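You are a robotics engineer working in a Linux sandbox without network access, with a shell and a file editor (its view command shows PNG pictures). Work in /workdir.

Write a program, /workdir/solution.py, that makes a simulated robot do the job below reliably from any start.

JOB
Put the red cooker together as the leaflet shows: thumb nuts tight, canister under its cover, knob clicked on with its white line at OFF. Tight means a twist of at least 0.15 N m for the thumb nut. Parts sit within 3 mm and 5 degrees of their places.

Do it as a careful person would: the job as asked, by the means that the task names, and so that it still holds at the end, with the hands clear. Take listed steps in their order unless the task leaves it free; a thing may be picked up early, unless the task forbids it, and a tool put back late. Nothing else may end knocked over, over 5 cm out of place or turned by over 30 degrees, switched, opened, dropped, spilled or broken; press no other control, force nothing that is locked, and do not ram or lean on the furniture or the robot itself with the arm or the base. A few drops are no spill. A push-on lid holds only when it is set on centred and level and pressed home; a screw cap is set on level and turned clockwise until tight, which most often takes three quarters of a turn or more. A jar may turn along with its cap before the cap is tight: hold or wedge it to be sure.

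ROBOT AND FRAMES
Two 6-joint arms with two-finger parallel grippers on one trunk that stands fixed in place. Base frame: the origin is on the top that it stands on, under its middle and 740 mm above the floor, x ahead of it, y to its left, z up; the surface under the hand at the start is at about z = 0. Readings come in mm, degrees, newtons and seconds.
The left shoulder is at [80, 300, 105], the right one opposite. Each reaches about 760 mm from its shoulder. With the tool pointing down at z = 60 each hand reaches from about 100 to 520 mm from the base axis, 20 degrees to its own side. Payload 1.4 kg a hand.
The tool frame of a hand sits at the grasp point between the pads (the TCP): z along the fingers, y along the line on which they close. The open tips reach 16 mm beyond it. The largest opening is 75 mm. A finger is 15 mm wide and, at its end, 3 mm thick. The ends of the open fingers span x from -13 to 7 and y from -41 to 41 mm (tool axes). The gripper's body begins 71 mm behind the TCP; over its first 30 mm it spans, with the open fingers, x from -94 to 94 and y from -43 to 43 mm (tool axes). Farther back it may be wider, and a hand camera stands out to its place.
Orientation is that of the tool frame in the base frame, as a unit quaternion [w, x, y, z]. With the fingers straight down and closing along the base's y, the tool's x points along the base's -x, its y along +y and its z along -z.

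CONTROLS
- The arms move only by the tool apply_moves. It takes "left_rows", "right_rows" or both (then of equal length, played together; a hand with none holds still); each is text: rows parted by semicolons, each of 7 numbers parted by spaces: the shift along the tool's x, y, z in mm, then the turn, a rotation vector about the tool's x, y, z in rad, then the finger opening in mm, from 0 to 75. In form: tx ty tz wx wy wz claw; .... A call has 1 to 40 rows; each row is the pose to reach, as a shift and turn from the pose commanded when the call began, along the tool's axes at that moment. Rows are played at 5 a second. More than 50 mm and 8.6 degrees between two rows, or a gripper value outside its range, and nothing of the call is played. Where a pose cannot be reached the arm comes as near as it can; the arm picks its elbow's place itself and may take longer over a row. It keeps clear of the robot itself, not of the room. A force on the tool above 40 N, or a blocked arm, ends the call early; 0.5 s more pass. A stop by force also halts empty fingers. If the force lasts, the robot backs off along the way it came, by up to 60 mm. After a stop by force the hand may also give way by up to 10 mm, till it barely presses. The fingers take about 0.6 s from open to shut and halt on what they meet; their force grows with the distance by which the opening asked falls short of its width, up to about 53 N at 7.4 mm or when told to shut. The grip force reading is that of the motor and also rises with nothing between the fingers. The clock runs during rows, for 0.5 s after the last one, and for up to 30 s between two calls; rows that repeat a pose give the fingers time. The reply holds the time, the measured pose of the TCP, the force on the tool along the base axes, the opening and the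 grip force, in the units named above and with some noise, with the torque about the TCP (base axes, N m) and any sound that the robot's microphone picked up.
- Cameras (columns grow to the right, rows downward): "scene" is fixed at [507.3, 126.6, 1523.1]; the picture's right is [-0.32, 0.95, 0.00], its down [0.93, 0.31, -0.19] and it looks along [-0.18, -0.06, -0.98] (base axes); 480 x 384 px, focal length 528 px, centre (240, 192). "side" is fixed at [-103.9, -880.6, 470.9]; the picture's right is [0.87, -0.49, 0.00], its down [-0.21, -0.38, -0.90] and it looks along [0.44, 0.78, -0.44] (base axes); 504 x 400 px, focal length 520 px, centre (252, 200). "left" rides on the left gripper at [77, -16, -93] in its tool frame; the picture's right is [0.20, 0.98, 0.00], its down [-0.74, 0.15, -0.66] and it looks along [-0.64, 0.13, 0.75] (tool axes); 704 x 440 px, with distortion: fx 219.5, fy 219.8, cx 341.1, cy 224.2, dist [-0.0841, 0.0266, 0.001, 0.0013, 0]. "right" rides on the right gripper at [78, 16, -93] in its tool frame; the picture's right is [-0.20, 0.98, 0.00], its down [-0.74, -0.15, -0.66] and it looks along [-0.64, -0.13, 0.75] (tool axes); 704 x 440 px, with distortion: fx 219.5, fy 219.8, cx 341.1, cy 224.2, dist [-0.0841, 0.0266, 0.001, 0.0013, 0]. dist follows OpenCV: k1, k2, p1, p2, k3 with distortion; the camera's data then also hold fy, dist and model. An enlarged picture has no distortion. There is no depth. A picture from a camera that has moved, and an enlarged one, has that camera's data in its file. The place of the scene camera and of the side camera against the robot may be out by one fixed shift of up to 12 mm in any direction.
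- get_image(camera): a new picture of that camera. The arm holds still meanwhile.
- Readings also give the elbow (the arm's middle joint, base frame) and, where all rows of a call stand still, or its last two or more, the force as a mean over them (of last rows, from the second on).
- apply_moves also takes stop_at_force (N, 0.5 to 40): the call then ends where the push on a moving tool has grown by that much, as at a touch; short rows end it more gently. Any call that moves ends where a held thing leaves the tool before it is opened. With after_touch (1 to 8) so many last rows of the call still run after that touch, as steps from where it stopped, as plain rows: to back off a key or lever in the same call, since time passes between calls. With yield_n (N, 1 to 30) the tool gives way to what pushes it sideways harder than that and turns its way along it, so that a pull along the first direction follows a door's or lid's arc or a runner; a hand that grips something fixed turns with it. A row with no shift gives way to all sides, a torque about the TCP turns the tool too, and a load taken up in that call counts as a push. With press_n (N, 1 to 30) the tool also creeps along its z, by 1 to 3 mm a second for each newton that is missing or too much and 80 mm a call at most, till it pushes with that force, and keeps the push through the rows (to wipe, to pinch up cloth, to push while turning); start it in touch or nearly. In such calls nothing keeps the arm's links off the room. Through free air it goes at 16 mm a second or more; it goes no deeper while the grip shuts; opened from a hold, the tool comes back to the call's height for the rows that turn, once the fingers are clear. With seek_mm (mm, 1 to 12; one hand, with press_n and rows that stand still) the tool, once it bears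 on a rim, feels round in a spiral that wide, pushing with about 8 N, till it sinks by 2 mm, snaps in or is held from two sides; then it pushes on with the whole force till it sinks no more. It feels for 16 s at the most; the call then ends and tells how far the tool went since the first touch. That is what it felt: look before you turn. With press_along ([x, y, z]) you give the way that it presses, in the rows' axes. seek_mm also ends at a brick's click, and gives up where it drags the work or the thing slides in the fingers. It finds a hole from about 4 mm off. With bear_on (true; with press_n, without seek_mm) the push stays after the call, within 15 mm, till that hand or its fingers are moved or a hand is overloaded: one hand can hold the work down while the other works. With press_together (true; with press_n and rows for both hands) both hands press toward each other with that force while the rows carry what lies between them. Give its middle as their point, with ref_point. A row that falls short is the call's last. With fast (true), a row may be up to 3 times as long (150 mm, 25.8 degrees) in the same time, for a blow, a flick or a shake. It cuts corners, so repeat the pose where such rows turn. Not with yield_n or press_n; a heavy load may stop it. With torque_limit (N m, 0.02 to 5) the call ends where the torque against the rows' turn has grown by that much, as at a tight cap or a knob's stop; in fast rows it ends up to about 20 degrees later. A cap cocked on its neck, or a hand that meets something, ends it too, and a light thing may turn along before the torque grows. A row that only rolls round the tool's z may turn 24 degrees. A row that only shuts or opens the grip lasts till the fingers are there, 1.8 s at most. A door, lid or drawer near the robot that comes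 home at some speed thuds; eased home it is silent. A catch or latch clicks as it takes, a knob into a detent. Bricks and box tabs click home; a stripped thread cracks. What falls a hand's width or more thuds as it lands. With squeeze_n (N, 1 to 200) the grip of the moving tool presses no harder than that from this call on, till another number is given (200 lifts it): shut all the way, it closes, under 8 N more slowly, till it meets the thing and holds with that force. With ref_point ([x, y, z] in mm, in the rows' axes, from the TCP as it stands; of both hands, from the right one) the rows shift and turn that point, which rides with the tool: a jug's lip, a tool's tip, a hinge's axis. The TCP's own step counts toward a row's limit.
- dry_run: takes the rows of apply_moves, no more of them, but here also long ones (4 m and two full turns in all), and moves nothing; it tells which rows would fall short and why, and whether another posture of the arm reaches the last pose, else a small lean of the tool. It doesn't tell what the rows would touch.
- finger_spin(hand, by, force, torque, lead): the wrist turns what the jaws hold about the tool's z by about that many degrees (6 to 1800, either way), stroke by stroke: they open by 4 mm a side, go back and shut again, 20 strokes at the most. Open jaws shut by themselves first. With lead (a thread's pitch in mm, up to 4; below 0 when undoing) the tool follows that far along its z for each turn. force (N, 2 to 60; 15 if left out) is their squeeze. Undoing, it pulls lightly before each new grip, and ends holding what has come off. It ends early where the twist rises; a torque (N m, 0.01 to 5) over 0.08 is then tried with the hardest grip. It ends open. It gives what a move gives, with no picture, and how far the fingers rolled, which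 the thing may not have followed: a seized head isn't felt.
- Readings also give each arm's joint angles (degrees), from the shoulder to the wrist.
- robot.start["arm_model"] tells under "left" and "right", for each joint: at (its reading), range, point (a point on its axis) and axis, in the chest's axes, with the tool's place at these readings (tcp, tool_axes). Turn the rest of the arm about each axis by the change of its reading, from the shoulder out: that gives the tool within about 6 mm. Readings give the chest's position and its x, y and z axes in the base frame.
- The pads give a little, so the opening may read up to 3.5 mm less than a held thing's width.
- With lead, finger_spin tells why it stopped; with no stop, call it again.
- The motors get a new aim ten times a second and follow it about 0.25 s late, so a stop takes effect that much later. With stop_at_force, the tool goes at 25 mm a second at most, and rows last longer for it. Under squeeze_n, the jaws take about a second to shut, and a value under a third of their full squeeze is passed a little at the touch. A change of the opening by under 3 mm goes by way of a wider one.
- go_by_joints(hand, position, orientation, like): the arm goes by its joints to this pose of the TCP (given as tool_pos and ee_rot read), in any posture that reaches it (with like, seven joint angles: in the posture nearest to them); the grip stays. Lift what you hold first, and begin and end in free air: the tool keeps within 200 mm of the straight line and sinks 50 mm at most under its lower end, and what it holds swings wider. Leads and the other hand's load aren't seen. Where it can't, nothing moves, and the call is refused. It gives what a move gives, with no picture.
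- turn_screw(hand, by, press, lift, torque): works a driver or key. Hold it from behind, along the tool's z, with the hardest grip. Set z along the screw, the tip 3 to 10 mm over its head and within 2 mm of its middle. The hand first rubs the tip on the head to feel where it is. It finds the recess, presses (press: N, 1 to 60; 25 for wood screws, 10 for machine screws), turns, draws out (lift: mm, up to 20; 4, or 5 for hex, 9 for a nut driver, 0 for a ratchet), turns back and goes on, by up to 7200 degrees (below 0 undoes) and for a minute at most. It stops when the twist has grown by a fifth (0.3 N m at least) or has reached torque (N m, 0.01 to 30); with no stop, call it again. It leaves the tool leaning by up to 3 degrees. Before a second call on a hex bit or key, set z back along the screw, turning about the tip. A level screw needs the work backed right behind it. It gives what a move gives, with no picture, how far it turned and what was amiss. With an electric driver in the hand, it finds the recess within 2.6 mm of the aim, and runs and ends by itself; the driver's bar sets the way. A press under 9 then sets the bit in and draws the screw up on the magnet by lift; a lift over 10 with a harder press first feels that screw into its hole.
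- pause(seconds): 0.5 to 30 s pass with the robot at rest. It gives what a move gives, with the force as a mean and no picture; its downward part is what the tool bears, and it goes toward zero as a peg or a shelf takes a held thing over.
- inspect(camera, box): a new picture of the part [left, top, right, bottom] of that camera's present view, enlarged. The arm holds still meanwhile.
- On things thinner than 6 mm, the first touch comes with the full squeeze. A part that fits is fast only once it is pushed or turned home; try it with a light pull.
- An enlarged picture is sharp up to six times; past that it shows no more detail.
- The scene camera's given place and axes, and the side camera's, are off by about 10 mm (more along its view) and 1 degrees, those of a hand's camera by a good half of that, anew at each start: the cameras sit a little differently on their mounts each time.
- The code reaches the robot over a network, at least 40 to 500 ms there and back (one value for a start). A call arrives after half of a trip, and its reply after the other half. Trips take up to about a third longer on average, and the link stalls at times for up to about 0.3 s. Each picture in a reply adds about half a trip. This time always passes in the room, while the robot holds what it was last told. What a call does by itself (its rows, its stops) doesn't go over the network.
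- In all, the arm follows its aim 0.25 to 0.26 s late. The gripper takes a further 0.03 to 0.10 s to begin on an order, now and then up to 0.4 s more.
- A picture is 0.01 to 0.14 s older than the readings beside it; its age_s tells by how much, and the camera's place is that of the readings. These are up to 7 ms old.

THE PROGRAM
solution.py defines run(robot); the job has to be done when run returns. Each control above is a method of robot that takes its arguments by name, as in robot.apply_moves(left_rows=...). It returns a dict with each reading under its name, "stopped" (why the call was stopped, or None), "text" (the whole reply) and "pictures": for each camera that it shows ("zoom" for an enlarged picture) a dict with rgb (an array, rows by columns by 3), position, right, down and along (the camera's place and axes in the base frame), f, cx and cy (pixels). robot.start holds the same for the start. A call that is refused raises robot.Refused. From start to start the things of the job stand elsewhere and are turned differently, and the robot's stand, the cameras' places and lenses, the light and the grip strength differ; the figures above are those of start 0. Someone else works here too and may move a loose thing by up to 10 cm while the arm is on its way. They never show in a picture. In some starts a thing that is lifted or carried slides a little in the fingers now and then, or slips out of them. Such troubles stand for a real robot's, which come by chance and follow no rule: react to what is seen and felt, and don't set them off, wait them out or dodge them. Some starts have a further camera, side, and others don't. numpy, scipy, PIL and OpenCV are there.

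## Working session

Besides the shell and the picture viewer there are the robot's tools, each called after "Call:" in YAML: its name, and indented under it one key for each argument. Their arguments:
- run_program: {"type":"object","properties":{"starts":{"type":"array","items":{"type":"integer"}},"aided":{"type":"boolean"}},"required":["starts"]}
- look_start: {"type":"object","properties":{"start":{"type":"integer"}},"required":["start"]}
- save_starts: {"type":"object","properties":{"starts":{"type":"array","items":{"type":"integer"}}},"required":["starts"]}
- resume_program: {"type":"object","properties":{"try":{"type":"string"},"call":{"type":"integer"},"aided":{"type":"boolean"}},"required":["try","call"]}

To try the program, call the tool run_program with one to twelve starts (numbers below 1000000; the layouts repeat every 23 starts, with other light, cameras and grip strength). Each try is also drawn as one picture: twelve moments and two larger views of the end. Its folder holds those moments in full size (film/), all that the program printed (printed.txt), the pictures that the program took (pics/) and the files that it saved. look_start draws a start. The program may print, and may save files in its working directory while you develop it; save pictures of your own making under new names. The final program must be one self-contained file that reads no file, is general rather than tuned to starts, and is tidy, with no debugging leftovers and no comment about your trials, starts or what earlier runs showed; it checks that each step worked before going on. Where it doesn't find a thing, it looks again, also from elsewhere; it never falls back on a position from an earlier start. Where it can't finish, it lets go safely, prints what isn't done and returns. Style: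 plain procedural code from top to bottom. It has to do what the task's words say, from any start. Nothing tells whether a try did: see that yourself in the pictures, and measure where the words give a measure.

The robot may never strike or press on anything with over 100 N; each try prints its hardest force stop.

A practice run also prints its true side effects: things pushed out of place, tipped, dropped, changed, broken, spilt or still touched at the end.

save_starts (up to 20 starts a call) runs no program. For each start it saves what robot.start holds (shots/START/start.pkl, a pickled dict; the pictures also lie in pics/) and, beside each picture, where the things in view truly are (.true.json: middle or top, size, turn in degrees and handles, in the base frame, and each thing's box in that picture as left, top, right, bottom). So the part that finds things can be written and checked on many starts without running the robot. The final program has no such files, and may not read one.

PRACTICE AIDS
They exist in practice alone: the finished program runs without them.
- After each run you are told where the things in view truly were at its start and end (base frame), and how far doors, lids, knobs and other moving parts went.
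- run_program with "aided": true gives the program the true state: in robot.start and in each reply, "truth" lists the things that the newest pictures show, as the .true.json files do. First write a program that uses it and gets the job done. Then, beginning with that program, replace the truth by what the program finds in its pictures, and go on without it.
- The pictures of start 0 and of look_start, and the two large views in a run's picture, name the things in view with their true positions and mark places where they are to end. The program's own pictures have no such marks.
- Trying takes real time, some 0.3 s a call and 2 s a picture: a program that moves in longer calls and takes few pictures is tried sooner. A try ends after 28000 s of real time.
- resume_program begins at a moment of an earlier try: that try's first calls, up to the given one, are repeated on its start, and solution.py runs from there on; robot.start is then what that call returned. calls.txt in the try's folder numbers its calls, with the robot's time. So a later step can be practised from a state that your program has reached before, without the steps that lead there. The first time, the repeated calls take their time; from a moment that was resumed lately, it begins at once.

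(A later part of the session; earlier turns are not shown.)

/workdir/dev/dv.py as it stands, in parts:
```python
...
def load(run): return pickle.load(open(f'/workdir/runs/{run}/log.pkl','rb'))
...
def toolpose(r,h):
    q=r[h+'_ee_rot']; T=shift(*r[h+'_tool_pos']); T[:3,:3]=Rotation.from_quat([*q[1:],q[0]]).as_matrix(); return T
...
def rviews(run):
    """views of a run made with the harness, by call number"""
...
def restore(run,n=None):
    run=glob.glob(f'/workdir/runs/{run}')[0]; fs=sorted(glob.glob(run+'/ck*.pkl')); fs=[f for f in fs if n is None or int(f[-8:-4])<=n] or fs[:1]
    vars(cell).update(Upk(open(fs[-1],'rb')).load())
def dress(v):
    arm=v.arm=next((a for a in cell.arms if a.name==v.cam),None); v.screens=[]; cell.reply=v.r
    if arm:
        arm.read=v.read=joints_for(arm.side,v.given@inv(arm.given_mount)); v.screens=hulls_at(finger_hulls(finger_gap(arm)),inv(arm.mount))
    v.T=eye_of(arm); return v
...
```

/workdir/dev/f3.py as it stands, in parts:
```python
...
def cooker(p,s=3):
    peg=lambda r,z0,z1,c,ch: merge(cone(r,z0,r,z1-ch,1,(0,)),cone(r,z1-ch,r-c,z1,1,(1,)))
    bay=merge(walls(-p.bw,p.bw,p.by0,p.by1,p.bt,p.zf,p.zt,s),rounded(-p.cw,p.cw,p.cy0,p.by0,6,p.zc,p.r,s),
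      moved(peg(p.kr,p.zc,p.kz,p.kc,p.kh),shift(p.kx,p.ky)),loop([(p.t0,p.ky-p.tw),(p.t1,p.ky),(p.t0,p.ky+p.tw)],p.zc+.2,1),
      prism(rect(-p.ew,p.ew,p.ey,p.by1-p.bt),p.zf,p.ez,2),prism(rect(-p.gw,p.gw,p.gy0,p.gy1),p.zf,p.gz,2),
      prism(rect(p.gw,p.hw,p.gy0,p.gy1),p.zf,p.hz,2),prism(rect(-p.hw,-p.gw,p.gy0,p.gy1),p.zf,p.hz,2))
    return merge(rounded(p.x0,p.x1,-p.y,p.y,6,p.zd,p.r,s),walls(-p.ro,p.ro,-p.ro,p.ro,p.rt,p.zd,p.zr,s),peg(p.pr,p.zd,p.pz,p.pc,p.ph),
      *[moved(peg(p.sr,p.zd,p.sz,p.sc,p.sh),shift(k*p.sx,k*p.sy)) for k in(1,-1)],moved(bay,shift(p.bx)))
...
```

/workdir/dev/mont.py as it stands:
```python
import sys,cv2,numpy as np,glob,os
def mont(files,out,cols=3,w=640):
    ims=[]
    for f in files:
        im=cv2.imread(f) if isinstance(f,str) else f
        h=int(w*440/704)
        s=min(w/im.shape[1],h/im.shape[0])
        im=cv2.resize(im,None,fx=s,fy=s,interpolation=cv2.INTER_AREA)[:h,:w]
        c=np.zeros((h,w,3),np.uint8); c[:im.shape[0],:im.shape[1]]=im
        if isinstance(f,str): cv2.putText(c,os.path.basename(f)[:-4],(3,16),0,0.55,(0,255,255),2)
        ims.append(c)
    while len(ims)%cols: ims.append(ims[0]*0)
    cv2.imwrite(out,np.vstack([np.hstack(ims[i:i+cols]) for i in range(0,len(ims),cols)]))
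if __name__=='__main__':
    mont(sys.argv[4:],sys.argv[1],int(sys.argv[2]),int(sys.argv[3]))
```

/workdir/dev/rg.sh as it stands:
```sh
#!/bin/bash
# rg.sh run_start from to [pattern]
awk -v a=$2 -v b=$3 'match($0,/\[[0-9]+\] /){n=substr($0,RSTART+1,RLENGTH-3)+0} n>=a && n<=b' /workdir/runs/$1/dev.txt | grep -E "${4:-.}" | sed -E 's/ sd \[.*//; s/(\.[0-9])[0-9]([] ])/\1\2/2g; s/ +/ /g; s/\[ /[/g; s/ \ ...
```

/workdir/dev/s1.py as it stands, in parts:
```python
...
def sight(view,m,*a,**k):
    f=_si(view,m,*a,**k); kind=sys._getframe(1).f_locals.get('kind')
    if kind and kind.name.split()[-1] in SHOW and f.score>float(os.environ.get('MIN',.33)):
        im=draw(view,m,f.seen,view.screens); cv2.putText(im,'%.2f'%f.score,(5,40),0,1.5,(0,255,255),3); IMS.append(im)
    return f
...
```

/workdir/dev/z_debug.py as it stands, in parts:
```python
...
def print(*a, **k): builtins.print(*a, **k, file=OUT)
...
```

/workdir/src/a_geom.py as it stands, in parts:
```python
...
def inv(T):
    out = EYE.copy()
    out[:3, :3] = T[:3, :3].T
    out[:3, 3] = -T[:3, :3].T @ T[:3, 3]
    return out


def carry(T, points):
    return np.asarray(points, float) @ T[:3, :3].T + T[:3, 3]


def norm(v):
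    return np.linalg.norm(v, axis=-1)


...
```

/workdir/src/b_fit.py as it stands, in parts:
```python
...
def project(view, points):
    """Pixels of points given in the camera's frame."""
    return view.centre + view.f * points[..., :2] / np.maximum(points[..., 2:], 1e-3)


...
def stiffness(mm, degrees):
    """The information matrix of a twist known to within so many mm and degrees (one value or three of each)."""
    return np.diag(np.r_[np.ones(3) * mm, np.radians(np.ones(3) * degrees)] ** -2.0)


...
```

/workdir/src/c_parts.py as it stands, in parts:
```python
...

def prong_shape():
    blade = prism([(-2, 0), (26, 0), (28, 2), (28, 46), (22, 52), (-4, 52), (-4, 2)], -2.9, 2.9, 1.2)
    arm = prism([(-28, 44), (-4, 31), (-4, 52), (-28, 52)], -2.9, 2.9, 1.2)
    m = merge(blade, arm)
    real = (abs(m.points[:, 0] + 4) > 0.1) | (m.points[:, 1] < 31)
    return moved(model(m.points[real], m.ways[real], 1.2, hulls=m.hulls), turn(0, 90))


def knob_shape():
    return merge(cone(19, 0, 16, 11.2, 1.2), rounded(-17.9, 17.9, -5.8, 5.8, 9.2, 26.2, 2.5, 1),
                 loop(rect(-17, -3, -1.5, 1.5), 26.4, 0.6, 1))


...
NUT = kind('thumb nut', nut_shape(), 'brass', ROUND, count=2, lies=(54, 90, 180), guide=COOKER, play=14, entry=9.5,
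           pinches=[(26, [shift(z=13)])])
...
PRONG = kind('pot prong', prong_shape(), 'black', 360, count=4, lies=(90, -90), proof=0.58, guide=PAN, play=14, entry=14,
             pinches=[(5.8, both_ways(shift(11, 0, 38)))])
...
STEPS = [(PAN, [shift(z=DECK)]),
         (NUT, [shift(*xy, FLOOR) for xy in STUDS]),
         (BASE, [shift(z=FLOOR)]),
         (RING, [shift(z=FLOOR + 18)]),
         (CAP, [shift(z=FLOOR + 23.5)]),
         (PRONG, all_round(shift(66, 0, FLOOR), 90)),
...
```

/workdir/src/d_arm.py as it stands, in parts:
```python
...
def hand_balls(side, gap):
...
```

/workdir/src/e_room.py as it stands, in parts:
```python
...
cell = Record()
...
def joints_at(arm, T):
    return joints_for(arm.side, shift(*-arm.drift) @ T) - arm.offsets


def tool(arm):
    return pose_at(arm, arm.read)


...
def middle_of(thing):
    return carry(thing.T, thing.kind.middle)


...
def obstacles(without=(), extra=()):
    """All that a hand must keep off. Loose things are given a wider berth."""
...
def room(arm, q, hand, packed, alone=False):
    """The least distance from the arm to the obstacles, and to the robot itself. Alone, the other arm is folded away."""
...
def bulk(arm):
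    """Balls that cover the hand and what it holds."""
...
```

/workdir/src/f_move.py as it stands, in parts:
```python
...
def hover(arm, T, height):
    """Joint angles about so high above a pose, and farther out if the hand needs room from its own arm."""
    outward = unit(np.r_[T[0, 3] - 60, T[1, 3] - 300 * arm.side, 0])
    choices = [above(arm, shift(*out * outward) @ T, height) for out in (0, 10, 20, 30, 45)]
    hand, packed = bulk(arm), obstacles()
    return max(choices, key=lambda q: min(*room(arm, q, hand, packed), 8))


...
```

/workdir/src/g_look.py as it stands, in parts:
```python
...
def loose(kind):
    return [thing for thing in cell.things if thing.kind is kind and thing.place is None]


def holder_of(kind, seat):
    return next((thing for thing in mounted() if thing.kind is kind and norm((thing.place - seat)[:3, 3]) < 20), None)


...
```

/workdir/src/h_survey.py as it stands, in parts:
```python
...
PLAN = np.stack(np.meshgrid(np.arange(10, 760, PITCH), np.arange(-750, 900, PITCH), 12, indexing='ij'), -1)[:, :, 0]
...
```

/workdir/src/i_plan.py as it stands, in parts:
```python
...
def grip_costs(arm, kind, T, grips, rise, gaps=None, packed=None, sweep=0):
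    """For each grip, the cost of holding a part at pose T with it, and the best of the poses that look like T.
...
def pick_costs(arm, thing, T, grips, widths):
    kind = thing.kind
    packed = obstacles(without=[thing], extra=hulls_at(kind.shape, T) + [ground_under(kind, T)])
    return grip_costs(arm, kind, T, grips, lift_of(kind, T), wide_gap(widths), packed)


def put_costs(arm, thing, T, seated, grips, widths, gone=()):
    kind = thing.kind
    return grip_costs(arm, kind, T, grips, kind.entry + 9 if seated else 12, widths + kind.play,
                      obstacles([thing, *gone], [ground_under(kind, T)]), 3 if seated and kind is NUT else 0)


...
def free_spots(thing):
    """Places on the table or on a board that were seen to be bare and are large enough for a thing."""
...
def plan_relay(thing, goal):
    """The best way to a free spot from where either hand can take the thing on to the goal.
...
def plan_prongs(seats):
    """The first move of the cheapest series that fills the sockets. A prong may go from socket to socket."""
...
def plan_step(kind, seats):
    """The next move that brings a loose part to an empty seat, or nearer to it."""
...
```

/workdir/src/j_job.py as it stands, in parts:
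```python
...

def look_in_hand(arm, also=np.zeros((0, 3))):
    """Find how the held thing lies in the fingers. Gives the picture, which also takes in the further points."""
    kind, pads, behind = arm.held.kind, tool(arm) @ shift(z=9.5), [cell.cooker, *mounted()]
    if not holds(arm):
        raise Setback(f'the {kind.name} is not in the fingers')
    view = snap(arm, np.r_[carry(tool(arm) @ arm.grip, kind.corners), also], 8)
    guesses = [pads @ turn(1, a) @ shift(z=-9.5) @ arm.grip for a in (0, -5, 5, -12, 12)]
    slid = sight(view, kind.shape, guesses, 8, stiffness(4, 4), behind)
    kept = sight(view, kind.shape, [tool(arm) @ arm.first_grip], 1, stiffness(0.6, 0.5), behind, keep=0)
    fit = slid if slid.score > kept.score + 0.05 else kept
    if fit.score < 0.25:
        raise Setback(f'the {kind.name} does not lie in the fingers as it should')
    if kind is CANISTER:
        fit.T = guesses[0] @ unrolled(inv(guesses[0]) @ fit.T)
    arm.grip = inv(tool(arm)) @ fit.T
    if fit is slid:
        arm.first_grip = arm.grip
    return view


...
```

View /workdir/tmp/a.png

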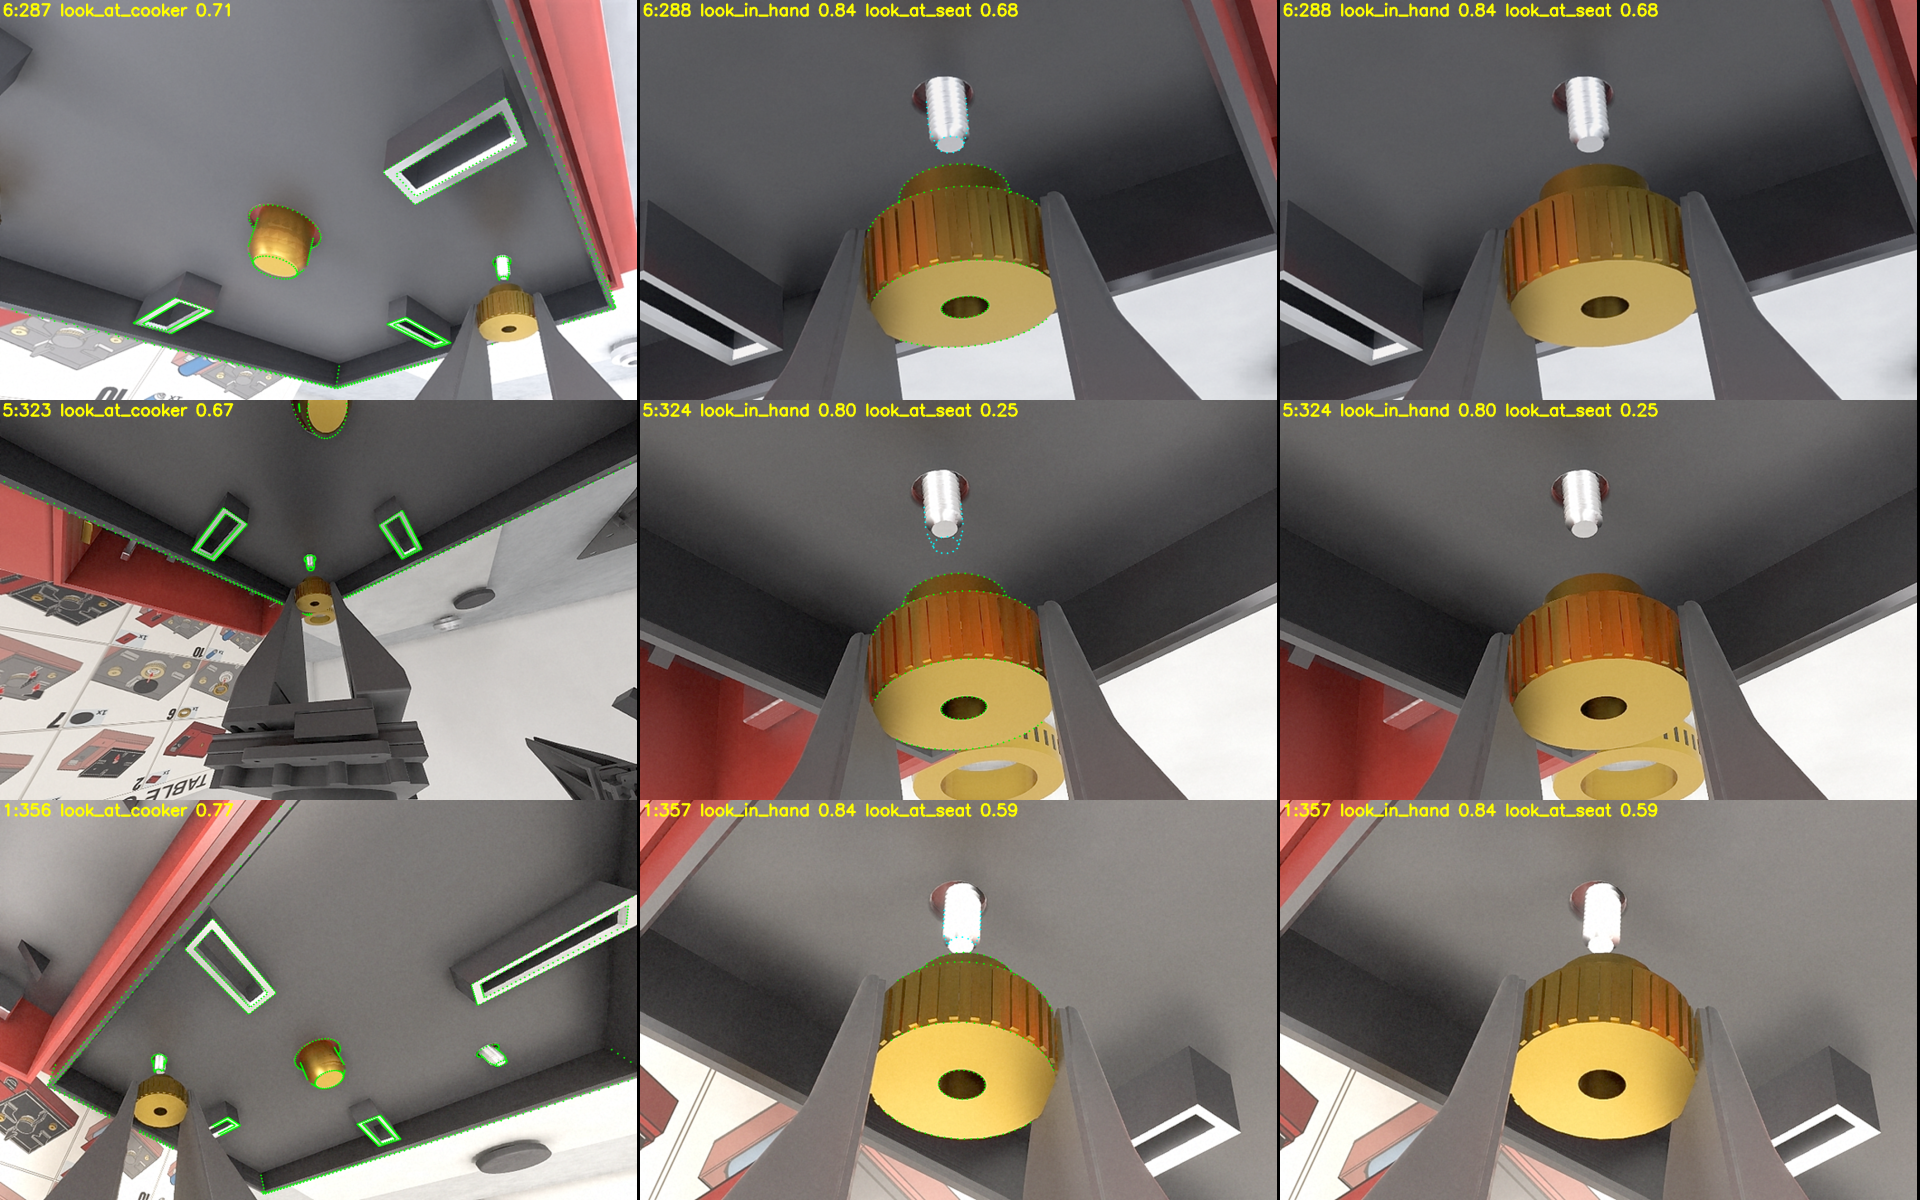

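```bash
cd /workdir/dev && cat > bj.py <<'EOF'
import sys,glob,re,collections,pickle,numpy as np
np.set_printoptions(precision=1,suppress=True,linewidth=220)
D=collections.defaultdict(list)
for f in sorted(glob.glob(f'/workdir/runs/{sys.argv[1]}_start*/dev.txt')):
    L={e[0]:e[3]['pictures']['zoom'] for e in pickle.load(open(f.replace('dev.txt','log.pkl'),'rb')) if e[1]=='inspect'}
    for b in re.split(r'\] PLAN ',open(f).read())[1:]:
        o=re.findall(r'\[(\d+)\]   look_at_seat (\S+) d \[([^\]]*)\]',b)
        if len(o)>1:
            n,s,d=o[1]; d=np.array(d.split(),float)[:2]; to=np.array(re.findall(r'to \[([^\]]*)',b)[0].split(),float)
            v=to-L[int(n)]['position']; a=v[:2]/np.linalg.norm(v[:2])
            D[b.split()[1]].append([float(s)*10,d@a,d@[-a[1],a[0]],np.degrees(np.arctan2(-v[2]-10,np.linalg.norm(v[:2]))),b.count(' swoop ')])
for k,v in sorted(D.items()):
    v=np.array(v); print(k,len(v),v.mean(0),'sd',v.std(0))
    if k in('nut',): print(v.T)
EOF
python3 bj.py 020
```

```text
base 9 [ 0.8 -0.2  0.1 53.9  1. ] sd [2.4 0.5 0.3 9.3 0. ]
cap 9 [ 5.9 -0.4  0.5 59.5  1. ] sd [ 3.8  0.5  0.6 12.6  0. ]
nut 21 [ 5.1 -0.4  0.5 40.1  1.8] sd [ 2.4  0.7  0.5 10.9  1.5]
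[[ 6.4  7.   5.9  6.2  1.3  0.   6.7  7.3  5.6  6.   9.1  6.4  4.9  2.5  6.4  6.8  3.4  0.   6.5  5.8  3.5]
 [-1.6 -0.4  0.   0.  -0.1  0.  -0.3  0.3 -1.6 -0.9  0.3 -0.4 -0.2  1.  -1.6 -1.4  0.8  0.  -0.8 -1.2  0.1]
 [ 0.8 -0.3  0.7  0.4  0.4  0.   0.6  0.8  1.   0.6 -0.5  0.5 -0.2  0.1  0.7  0.6  0.3  0.   1.3  1.1  1. ]
 [37.2 33.2 49.4 49.9 40.7  5.6 50.8 44.2 29.1 47.1 51.2 32.  49.5 41.8 40.4 34.4 28.1 53.9 48.4 40.7 34.2]
 [ 2.   1.   2.   2.   1.   1.   2.   2.   1.   2.   1.   1.   1.   3.   1.   8.   1.   1.   1.   2.   1. ]]
prong 20 [ 7.   0.2 -0.  51.7  3. ] sd [2.  0.6 0.5 5.7 2.8]
ring 9 [ 7.7 -0.4  0.2 49.9  1. ] sd [0.6 0.5 0.5 2.4 0. ]
```

```bash
cd /workdir/dev && cat > pb.py <<'EOF'
from dv import *
for run in ('020_start6','020_start1','020_start5'):
    L,V=rviews(run); out=[]
    for n,v in V.items():
        if 'look_at_cooker' in v.who and n+1 in V and 'look_at_seat' in V[n+1].who and n<700:
            z=V[n+1]; k=z.f/v.f
            if k<2.5: continue
            X,Y=np.meshgrid(np.arange(704),np.arange(440)); r=np.dstack([(X-z.centre[0])/z.f,(Y-z.centre[1])/z.f,X*0+1.])
            w=cv2.remap(v.rgb,project(v,r@(inv(v.T)@z.T)[:3,:3].T).astype(np.float32),None,cv2.INTER_CUBIC)
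            g=lambda im,s: cv2.GaussianBlur(im.mean(-1).astype(np.float32),(0,0),s)
            M=cv2.findTransformECC(g(z.rgb,k),g(w,k*.7),np.eye(2,3,dtype=np.float32),cv2.MOTION_TRANSLATION)[1]
            out.append((v.cam[0],int(v.f),int(z.f),(M[:,2]/k).round(2).tolist()))
            if len(out)>5: break
    print(run,[(a,b,c,'%.2f %.2f'%tuple(d)) for a,b,c,d in out])
EOF
python3 pb.py
```

```text
020_start6 [('r', 314, 890, '0.08 -1.41'), ('r', 311, 1076, '-0.05 0.15'), ('r', 348, 889, '0.00 0.18'), ('r', 345, 1075, '0.01 0.34'), ('r', 346, 980, '0.09 0.20'), ('r', 345, 967, '0.03 0.22')]
020_start1 [('l', 322, 952, '-0.03 0.26'), ('l', 308, 1079, '-0.04 0.42'), ('l', 312, 1079, '-0.00 0.12'), ('l', 331, 971, '0.06 0.30'), ('l', 318, 1080, '0.01 0.23'), ('l', 322, 1080, '0.02 0.17')]
020_start5 [('r', 383, 1079, '-0.45 0.22'), ('r', 207, 892, '0.41 1.63'), ('r', 207, 996, '-0.20 0.22'), ('r', 207, 963, '-0.05 0.10'), ('r', 207, 970, '-0.12 0.13'), ('l', 230, 644, '0.04 0.29')]
```

```bash
cd /workdir/dev && cat > t1.py <<'EOF'
from dv import *
restore('020_start6',700)
seats=STEPS[5][1]
print('seats',[(cell.cooker.T@s)[:3,3].round() for s in seats], [a.offsets.round(1) for a in cell.arms])
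for t in [t for t in cell.things if t.kind is PRONG]:
    print(middle_of(t).round(),'pick',[pick_costs(a,t,t.T,PRONG.grips,PRONG.widths)[0].min().round(1) for a in cell.arms],'reach',[grip_costs(a,PRONG,t.T,PRONG.grips,24)[0].min().round(1) for a in cell.arms])
t=loose(PRONG)[0]
leans=np.tile(np.arange(-65,71,5),2)
for s in seats:
    for a in cell.arms:
        c=put_costs(a,t,cell.cooker.T@s,True,PRONG.grips,PRONG.widths,[holder_of(PRONG,s)])[0]; r=grip_costs(a,PRONG,cell.cooker.T@s,PRONG.grips,23)[0]
        print(a.name,'put',[(int(k//28),int(leans[k])) for k in np.flatnonzero(np.isfinite(c))],'reach',[(int(k//28),int(leans[k])) for k in np.flatnonzero(np.isfinite(r))])
EOF
python3 t1.py | sed 's/, /,/g'
```

```text
seats [array([367., 23., 63.]),array([429., 92., 63.]),array([360.,155., 63.]),array([298., 86., 63.])] [array([-0.8, 0. ,-0.1, 3.1,-3.1,-0.2]),array([-0.2,-0. ,-0.1,-2.7, 0.8,-2.8])]
[ 260. -273.   29.] pick [np.float64(inf),np.float64(0.0)] reach [np.float64(inf),np.float64(0.0)]
[ 256. -320.   30.] pick [np.float64(inf),np.float64(0.0)] reach [np.float64(inf),np.float64(0.0)]
[367.  23.  89.] pick [np.float64(0.0),np.float64(0.1)] reach [np.float64(0.0),np.float64(0.1)]
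[298.  86.  89.] pick [np.float64(0.0),np.float64(0.2)] reach [np.float64(0.0),np.float64(0.2)]
left put [(0,5),(0,10),(0,15),(0,20),(0,25),(0,30),(0,35),(0,40),(0,45),(0,50)] reach [(0,5),(0,10),(0,15),(0,20),(0,25),(0,30),(0,35),(0,40),(0,45),(0,50),(0,55),(0,60),(0,65),(0,70)]
right put [(1,15),(1,20),(1,25),(1,30),(1,35),(1,40),(1,45),(1,50),(1,55)] reach [(1,15),(1,20),(1,25),(1,30),(1,35),(1,40),(1,45),(1,50),(1,55),(1,60),(1,65),(1,70)]
left put [(0,10),(0,15),(0,20),(0,25),(0,30),(0,35)] reach [(0,10),(0,15),(0,20),(0,25),(0,30),(0,35),(0,40),(0,45),(0,50),(0,55),(0,60),(0,65),(0,70)]
right put [] reach [(0,40),(0,45),(0,50),(0,55),(0,60),(0,65),(0,70)]
left put [(0,-65),(0,-60),(0,-55),(0,-50),(0,-45),(0,-40),(0,-35),(0,-30),(0,-25),(0,-20),(0,-15),(0,-10),(0,-5),(0,0),(0,5),(1,-15),(1,-10),(1,-5),(1,0),(1,5),(1,10),(1,15),(1,20),(1,25),(1,30),(1,35),(1,40),(1,45),(1,50),(1,55),(1,60),(1,65),(1,70)] reach [(0,-65),(0,-60),(0,-55),(0,-50),(0,-45),(0,-40),(0,-35),(0,-30),(0,-25),(0,-20),(0,-15),(0,-10),(0,-5),(0,0),(0,5),(1,-15),(1,-10),(1,-5),(1,0),(1,5),(1,10),(1,15),(1,20),(1,25),(1,30),(1,35),(1,40),(1,45),(1,50),(1,55),(1,60),(1,65),(1,70)]
right put [] reach [(0,40),(0,45),(0,50),(0,55),(0,60),(0,65),(0,70)]
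left put [(0,-55),(0,-50),(0,-45),(0,-40),(0,-35),(0,-30),(0,-25),(1,-10),(1,-5),(1,0),(1,5),(1,10),(1,15),(1,20),(1,25),(1,30),(1,35),(1,40),(1,45),(1,50),(1,55),(1,60),(1,65),(1,70)] reach [(0,-65),(0,-60),(0,-55),(0,-50),(0,-45),(0,-40),(0,-35),(0,-30),(0,-25),(1,-10),(1,-5),(1,0),(1,5),(1,10),(1,15),(1,20),(1,25),(1,30),(1,35),(1,40),(1,45),(1,50),(1,55),(1,60),(1,65),(1,70)]
right put [(0,-40),(0,-35),(0,-30),(0,-25),(0,-20),(0,-15),(0,-10),(1,20),(1,25),(1,30),(1,35),(1,40),(1,45),(1,50),(1,55),(1,60),(1,65)] reach [(0,-60),(0,-55),(0,-50),(0,-45),(0,-40),(0,-35),(0,-30),(0,-25),(0,-20),(0,-15),(0,-10),(1,20),(1,25),(1,30),(1,35),(1,40),(1,45),(1,50),(1,55),(1,60),(1,65),(1,70)]
```

```bash
cd /workdir/dev && cat > t1.py <<'EOF'
from dv import *
import dv
restore('020_start6',700)
seats=STEPS[5][1]
_pc=plan_carry
def pc(t,a,b,*r,**k):
    p=_pc(t,a,b,*r,**k); print(a[:2,3].round(),b[:2,3].round(),round(p.cost,1),end='; '); return p
dv.plan_carry=pc
print(plan_prongs(seats).cost)
leans=np.tile(np.arange(-65,71,5),2)
for t in loose(PRONG):
    c=pick_costs(cell.arms[1],t,t.T,PRONG.grips,PRONG.widths)[0]; print([(int(k//28),int(leans[k]),round(float(c[k]),1)) for k in np.flatnonzero(np.isfinite(c))])
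    c=grip_costs(cell.arms[1],PRONG,t.T,PRONG.grips,24)[0]; print([(int(k//28),int(leans[k])) for k in np.flatnonzero(np.isfinite(c))])
    for k in (28+16,28+17,28+19):
        a=cell.arms[1]; q=joints_at(a,t.T@PRONG.grips[k]); print(q, room(a,q,hand_balls(-1,26),obstacles([t]),True))
EOF
python3 t1.py | sed 's/, /,/g'
```

```text
[367.  23.] [429.  92.] 0.2; [367.  23.] [360. 155.] 4.5; [298.  86.] [429.  92.] inf; [298.  86.] [360. 155.] 0.0; [ 260. -273.] [429.  92.] inf; [ 260. -273.] [360. 155.] inf; [ 256. -320.] [429.  92.] inf; [ 256. -320.] [360. 155.] inf; [367.  23.] [298.  86.] 0.9; [360. 155.] [429.  92.] inf; [360. 155.] [298.  86.] 0.0; [ 260. -273.] [298.  86.] inf; [ 256. -320.] [298.  86.] inf; [429.  92.] [367.  23.] 0.2; [429.  92.] [360. 155.] inf; [298.  86.] [367.  23.] 1.0; [ 260. -273.] [367.  23.] inf; [ 256. -320.] [367.  23.] inf; [429.  92.] [298.  86.] inf; [360. 155.] [367.  23.] 4.3; inf
[(1,-25,1.6),(1,-20,0.4),(1,-15,0.0),(1,-10,0.1),(1,-5,0.0),(1,0,0.0),(1,5,0.0),(1,10,0.4)]
[(1,-25),(1,-20),(1,-15),(1,-10),(1,-5),(1,0),(1,5),(1,10),(1,15),(1,20),(1,25),(1,30),(1,35),(1,40),(1,45),(1,50),(1,55)]
[  6.26 -18.6  136.43  50.37  92.17  14.09] (np.float64(15.107956574523321),np.float64(-1.2142065673564701))
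[  7.26 -23.93 140.26  47.04  93.48  14.73] (np.float64(15.174881777395115),np.float64(-8.76107601451676))
[  9.82 -34.92 147.93  40.78  96.73  16.06] (np.float64(15.06199953530998),np.float64(-17.428095620458805))
[(1,-25,1.6),(1,-20,0.4),(1,-15,0.0),(1,-10,0.0),(1,-5,0.0),(1,0,0.0),(1,5,0.9)]
[(1,-25),(1,-20),(1,-15),(1,-10),(1,-5),(1,0),(1,5),(1,10),(1,15),(1,20),(1,25),(1,30),(1,35),(1,40),(1,45),(1,50)]
[ -7.4  -19.6  137.05  50.47  88.65   0.84] (np.float64(15.107956341487693),np.float64(-20.304473563818433))
[ -7.58 -25.12 140.9   47.15  88.42   0.72] (np.float64(15.174598393428425),np.float64(-29.805810563385826))
[ -8.03 -36.64 148.65  40.93  87.85   0.49] (np.float64(15.17816937186194),np.float64(-40.835063000515376))
```

```bash
cd /workdir/dev && cat > t1.py <<'EOF'
from dv import *
import dv,time
leans=np.arange(-65,71,5)
for run,n in (('020_start2',643),('020_start12',280)):
    restore(run,n); t=loose(NUT)[0]; print(t.T[:3,2:].T,len(free_spots(t)))
    a=cell.arms[1]
    print('pick',{int(l):round(float(c),1) for l,c in zip(leans,pick_costs(a,t,t.T,NUT.grips,NUT.widths)[0]) if c<99})
    print('reach',{int(l):round(float(c),1) for l,c in zip(leans,grip_costs(a,NUT,t.T,NUT.grips,12)[0]) if c<99})
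    seat=[s for s in STEPS[1][1] if not holder_of(NUT,s)][0]
    t0=time.time(); p=plan_relay(t,cell.cooker.T@seat); print(p.cost,time.time()-t0)
    if p.cost<99: print(p.end[:3,3],p.tipped[0,2],p.grip[2,0])
print(sorted(set((int(T[0,3]),int(T[1,3])) for T in free_spots(t) if T[1,3]<0)))
cv2.imwrite('../tmp/a.png',cell.bare.astype(np.uint8)*255)
EOF
python3 t1.py | sed 's/, /,/g'
```

```text
[[   0.86   -0.51    0.  ]
 [ 503.31 -419.52   16.5 ]] 68
pick {}
reach {}
inf 1.1588928699493408
[[  -0.05   -1.      0.  ]
 [ 492.68 -422.16   16.56]] 11
pick {-65: 3.1,60: 3.4,65: 1.9,70: 1.5}
reach {-65: 3.1,-60: 12.8,-55: 14.2,35: 9.1,40: 5.3,45: 4.1,50: 2.8,55: 1.4,60: 1.3,65: 1.2,70: 1.1}
15.631345012259066 4.018664360046387
[160.   -34.96   4.  ] 0.4067366430758002 -0.90630778703665
[(130,-154),(130,-124),(130,-94),(130,-64),(160,-124),(160,-34)]
```

```bash
cd /workdir/dev && cat > sl.py <<'EOF'
# sl.py run : true movements of held things in the fingers, and things that jumped
from dv import *
for f in sorted(glob.glob(f'/workdir/runs/{sys.argv[1]}_start*/log.pkl')):
    L=pickle.load(open(f,'rb')); prev={}; last={}; tag=f.split('/')[-2][4:]
    for e in L:
        r=e[3]
        if e[1]=='fit' or 'left_tool_pos' not in r or not r.get('truth'): continue
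        for h in 'left','right':
            T=toolpose(r,h)
            if r[h+'_grasp_force']>30 and r[h+'_finger_gap']>1.5:
                t=min([t for t in r['truth'] if 'cooker' not in t['name'] and 'board' not in t['name'] and ((t['name']=='drip pan')==(r[h+'_finger_gap']<4))] or r['truth'],key=lambda t:norm(t['centre']-T[:3,3])); p=carry(inv(T),t['centre'])
                if h in prev and prev[h][0]==t['name'] and norm(p-prev[h][1])>float(sys.argv[2]) and norm(T[:3,3]-prev[h][2])<60: print(tag,e[0],'slide',t['name'],(p-prev[h][1]).round())
                prev[h]=t['name'],p,T[:3,3],prev[h][3] if h in prev else r['time_s']
            else:
                if 'left the tool' in str(r.get('stopped')) and h in prev: print(tag,e[0],'DROP',prev[h][0],'after %.1f s'%(r['time_s']-prev[h][3]),T[:3,3],[(t['centre'],t['tilt']) for t in r['truth'] if t['name']==prev[h][0]])
                prev.pop(h,0)
EOF
python3 sl.py 020 4.5 | head -40
```

```text
start0 217 slide drip pan [-1. -1.  7.]
start2 314 slide drip pan [-0. -1.  5.]
start20 192 slide thumb nut [-2. -6.  3.]
start20 394 slide thumb nut [ 5. -4. -1.]
start3 124 DROP drip pan after 8.4 s [370.3  95.3 125.5] [([452.0, 270.0, 21.0], 1)]
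start3 329 slide thumb nut [ 4. 12.  3.]
start3 441 slide thumb nut [12.  6. -7.]
start3 648 slide pot prong [-2. -2. 18.]
start3 765 slide pot prong [-0. -1.  5.]
start3 834 slide pot prong [-4. -0. 13.]
start3 984 slide drip pan [ 3.  7. 39.]
start3 989 slide drip pan [  1.   6. -19.]
start3 992 slide drip pan [ 18.  14. -12.]
start3 994 slide drip pan [-9. -4.  2.]
start5 233 slide thumb nut [-6. -2.  2.]
start5 357 slide thumb nut [-4. -4.  2.]
start5 462 DROP burner base after 5.3 s [332.4 419.  104. ] [([290.0, 468.0, 21.0], 0)]
start5 799 slide pot prong [-1. -1. -4.]
start5 800 slide pot prong [ -3.   0. -18.]
start5 844 slide pot prong [2. 0. 5.]
start5 857 slide pot prong [ 2. -1.  5.]
start5 864 slide pot prong [-3. -0. -6.]
start5 865 slide pot prong [-2.  1. -7.]
start5 870 slide pot prong [ 3. -1.  8.]
start5 871 slide pot prong [-1.  1.  5.]
start5 878 slide pot prong [-2.  2. -8.]
start5 883 slide pot prong [ 2. -1.  8.]
start5 884 slide pot prong [-0. -0.  5.]
start5 983 slide drip pan [11.  9. 35.]
start5 988 slide drip pan [  5.   3. -22.]
start5 989 slide drip pan [ 4.  0. -2.]
start5 993 slide drip pan [-6.  2. -9.]
start5 998 slide drip pan [-2. -0. -6.]
start5 1003 slide drip pan [12.  1. 19.]
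start5 1004 slide drip pan [-3.  0. -8.]
start5 1007 slide drip pan [ -2.  -2. -11.]
start5 1012 slide drip pan [-4.  1. -4.]
start5 1016 slide drip pan [11. -0. 18.]
start5 1017 slide drip pan [-7.  1. -4.]
start5 1020 slide drip pan [-4. -3. -7.]
```

```bash
cd /workdir/dev && ./rg.sh 020_start7 248 258; python3 - <<'EOF'
from dv import *
import dv
L=load('020_start3')
for e in L:
    if e[0] in(843,844) and e[1]=='apply_moves': print(e[4][1],e[3]['right_joint angles'],[l for l in e[3]['text'].split('\n') if 'reach' in l])
restore('020_start9',291)
p=plan_step(NUT,STEPS[1][1]); a=p.arm; a.gap=46; p.thing.T=p.start
q=hover(a,p.start@p.grip,55); print(q,room(a,q,bulk(a),obstacles()),a.read,room(a,a.read,bulk(a),obstacles()),cell.middle)
for k in np.linspace(0,1,9): print(np.round(room(a,a.read+k*(q-a.read),bulk(a),obstacles())),end='')
EOF
python3 ov.py 2 640 '020_start7:250,253'
```

```text
[248] identify 0.95 d [-18.4 2.1 -2.5] a [0.5 1.8 178.4]
[248] identify 0.34 d [-23.9 -6.5 -0.0] a [-0.1 -0.0 150.4]
[248] identify 0.59 d [-12.7 19.5 -3.4] a [0.2 -0.2 178.4]
[248] SEARCH left prong 14/y0 | missing []
[248] PLAN drip pan left cost 1.0 from [449.3 626.87 -4.7] tilt 0 to [400.2 273.0 60.] seated True lean 0 w 2 t=1369 cpu=296
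[250] look_at 0.74 d [-9.4 -0.3 13.1] a [0.5 0.4 0.0]
[250] look_at 0.74 d [-0.1 0.0 -0.0] a [0.5 0.4 -0.]
[250] by_holes 0.82 d [-0.1 -0.3 0.0] a [0.0 -0.0 0.0]
[250] by_holes 0.00 d [0.0 0.0 0.0] a [-0. 0. 0.]
[250] PLAN drip pan left cost 1.0 from [439.85 626.5 8.3] tilt 1 to [400.2 273.0 60.] seated True lean 0 w 2 t=1375 cpu=297
[252] look_at 0.74 d [-1.4 0.7 1.1] a [0.1 0.1 0.1]
[252] look_at 0.74 d [-0.1 0.1 -0.0] a [0.6 0.5 -0.]
[252] by_holes 0.90 d [-0.1 -0.3 -0.1] a [0. 0. 0.0]
[252] by_holes 0.01 d [-0.0 0.0 -0.0] a [0. -0. 0.]
[255] look_at 0.76 d [0.4 0.6 0.0] a [0.1 -0.0 0.0]
[255] look_at 0.76 d [-0.1 0.1 -0.0] a [0.7 0.5 -0.]
[257] sink left 11.8 [0.2, -0.1, 2.5] [1.11 0.4]
[257] SETBACK the fingers do not get round the drip pan
Setback: the fingers do not get round the drip pan.
(array([ 68.03,  34.35,  55.88,  80.61,  81.04, -33.71]), array([ 0.43, -0.97,  2.28, -1.59, -0.54, -0.55])) [68.5, 55.5, 0.0, 19.3, 87.8, 82.6, -32.4] ['right hand out of reach, approached as far as the arm can: row 11 (row 11: joint 4 at its end (1 is at the shoulder); short by 9.0 mm and 1.0 degrees)']
[-7.91 68.75 24.29 33.44 83.18 -0.42] (np.float64(4.703752656680194), np.float64(208.47463362414805)) [ 23.19  31.25  67.82  75.76  64.14 -66.78] (np.float64(13.543483546600882), np.float64(181.1456282570428)) -81.37336374033968
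[ 14. 181.][ 12. 185.][ 11. 189.][ -6. 193.][-40. 196.][-67. 199.][-70. 203.][-51. 206.][  5. 208.]no 253
```

```bash
cd /workdir/dev && cat > t2.py <<'EOF'
from dv import *
import dv
src=open('../src/c_parts.py').read(); fn=src[src.index('def prong_shape'):src.index('def knob_shape')]
def shape(h): exec(fn.replace('2.9',str(h)),vars(dv)); return dv.prong_shape()
for run,ns in (('020_start6',(591,665)),('020_start1',(677,)),('020_start20',(554,)),('020_start3',(752,787,903,934))):
    L,V=rviews(run)
    for n0 in ns:
        restore(run,n0)
        v=dress(next(v for n,v in V.items() if n>n0 and 'look_in_hand' in v.who))
        px=[e[3]['px'] for e in L if e[0]==v.n and e[1]=='fit'][-1]
        best=max((sight(v,PRONG.shape,[tool(v.arm)@inv(g)],8,stiffness(4,4),keep=1) for g in PRONG.grips[np.r_[13:19,41:47]]),key=lambda f:f.score)
        out=[]
        for h in 2.8,2.9,3.0,3.1:
            f=sight(v,shape(h),[best.T],1,stiffness(10,10),keep=0); out.append('%.2f %s'%(f.score,carry(inv(tool(v.arm))@f.T,[11,0,38]).round(1)))
        print(run[4:],v.n,*out)
print([(t['name'],t['size']) for t in L[0][3]['truth']][4:])
EOF
python3 t2.py
```

```text
start6 606 0.73 [ 1.5 -0.1  7. ] 0.73 [ 0.9 -0.3  8.1] 0.69 [-0.2 -0.7 10.1] 0.65 [-1.8 -1.2 13.2]
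start6 677 0.74 [2.4 0.  6. ] 0.76 [ 1.6 -0.2  7.5] 0.73 [ 0.9 -0.3  8.8] 0.69 [-0.9 -0.8 12.3]
start1 690 0.69 [ 4.3 -1.   5.2] 0.73 [ 2.3 -0.4  8.5] 0.74 [ 0.5  0.1 11.4] 0.73 [-1.8  0.7 15.2]
start20 565 0.70 [2.5 0.7 7.4] 0.74 [ 0.5  0.2 10.5] 0.75 [-1.2 -0.2 13.3] 0.73 [-3.  -0.6 16.6]
start3 766 0.66 [ 0.9 -0.1  9.6] 0.66 [-0.2 -0.5 11.5] 0.64 [-1.9 -1.1 14.2] 0.64 [-4.5 -2.1 19.3]
start3 799 0.55 [-0.3 -0.3  6.3] 0.56 [-1.3  0.   8.3] 0.55 [-2.3  0.4 10.4] 0.55 [-3.2  0.7 12.3]
start3 916 0.75 [0.3 0.1 6.2] 0.76 [-1.1 -0.4  8.5] 0.76 [-3.3 -1.2 12.2] 0.76 [-5.8 -2.1 16.6]
start3 946 0.56 [-0.4 -0.1  7.3] 0.58 [-1.2  0.   8.7] 0.60 [-2.3  0.4 10.8] 0.61 [-3.4  0.8 12.9]
[('burner cap', [58.0, 58.0, 16.0]), ('pot prong', [56.0, 6.0, 52.0]), ('pot prong', [56.0, 6.0, 52.0]), ('pot prong', [56.0, 6.0, 52.0]), ('pot prong', [56.0, 6.0, 52.0]), ('blue gas canister', [50.0, 155.0, 50.0]), ('canister cover', [94.0, 182.0, 26.0]), ('thumb nut', [26.0, 26.0, 18.0]), ('thumb nut', [26.0, 26.0, 18.0]), ('control knob', [38.0, 38.0, 26.0]), ('grey draining board', [260.0, 340.0, 8.0]), ('slotted draining board', [260.0, 340.0, 26.0])]
```

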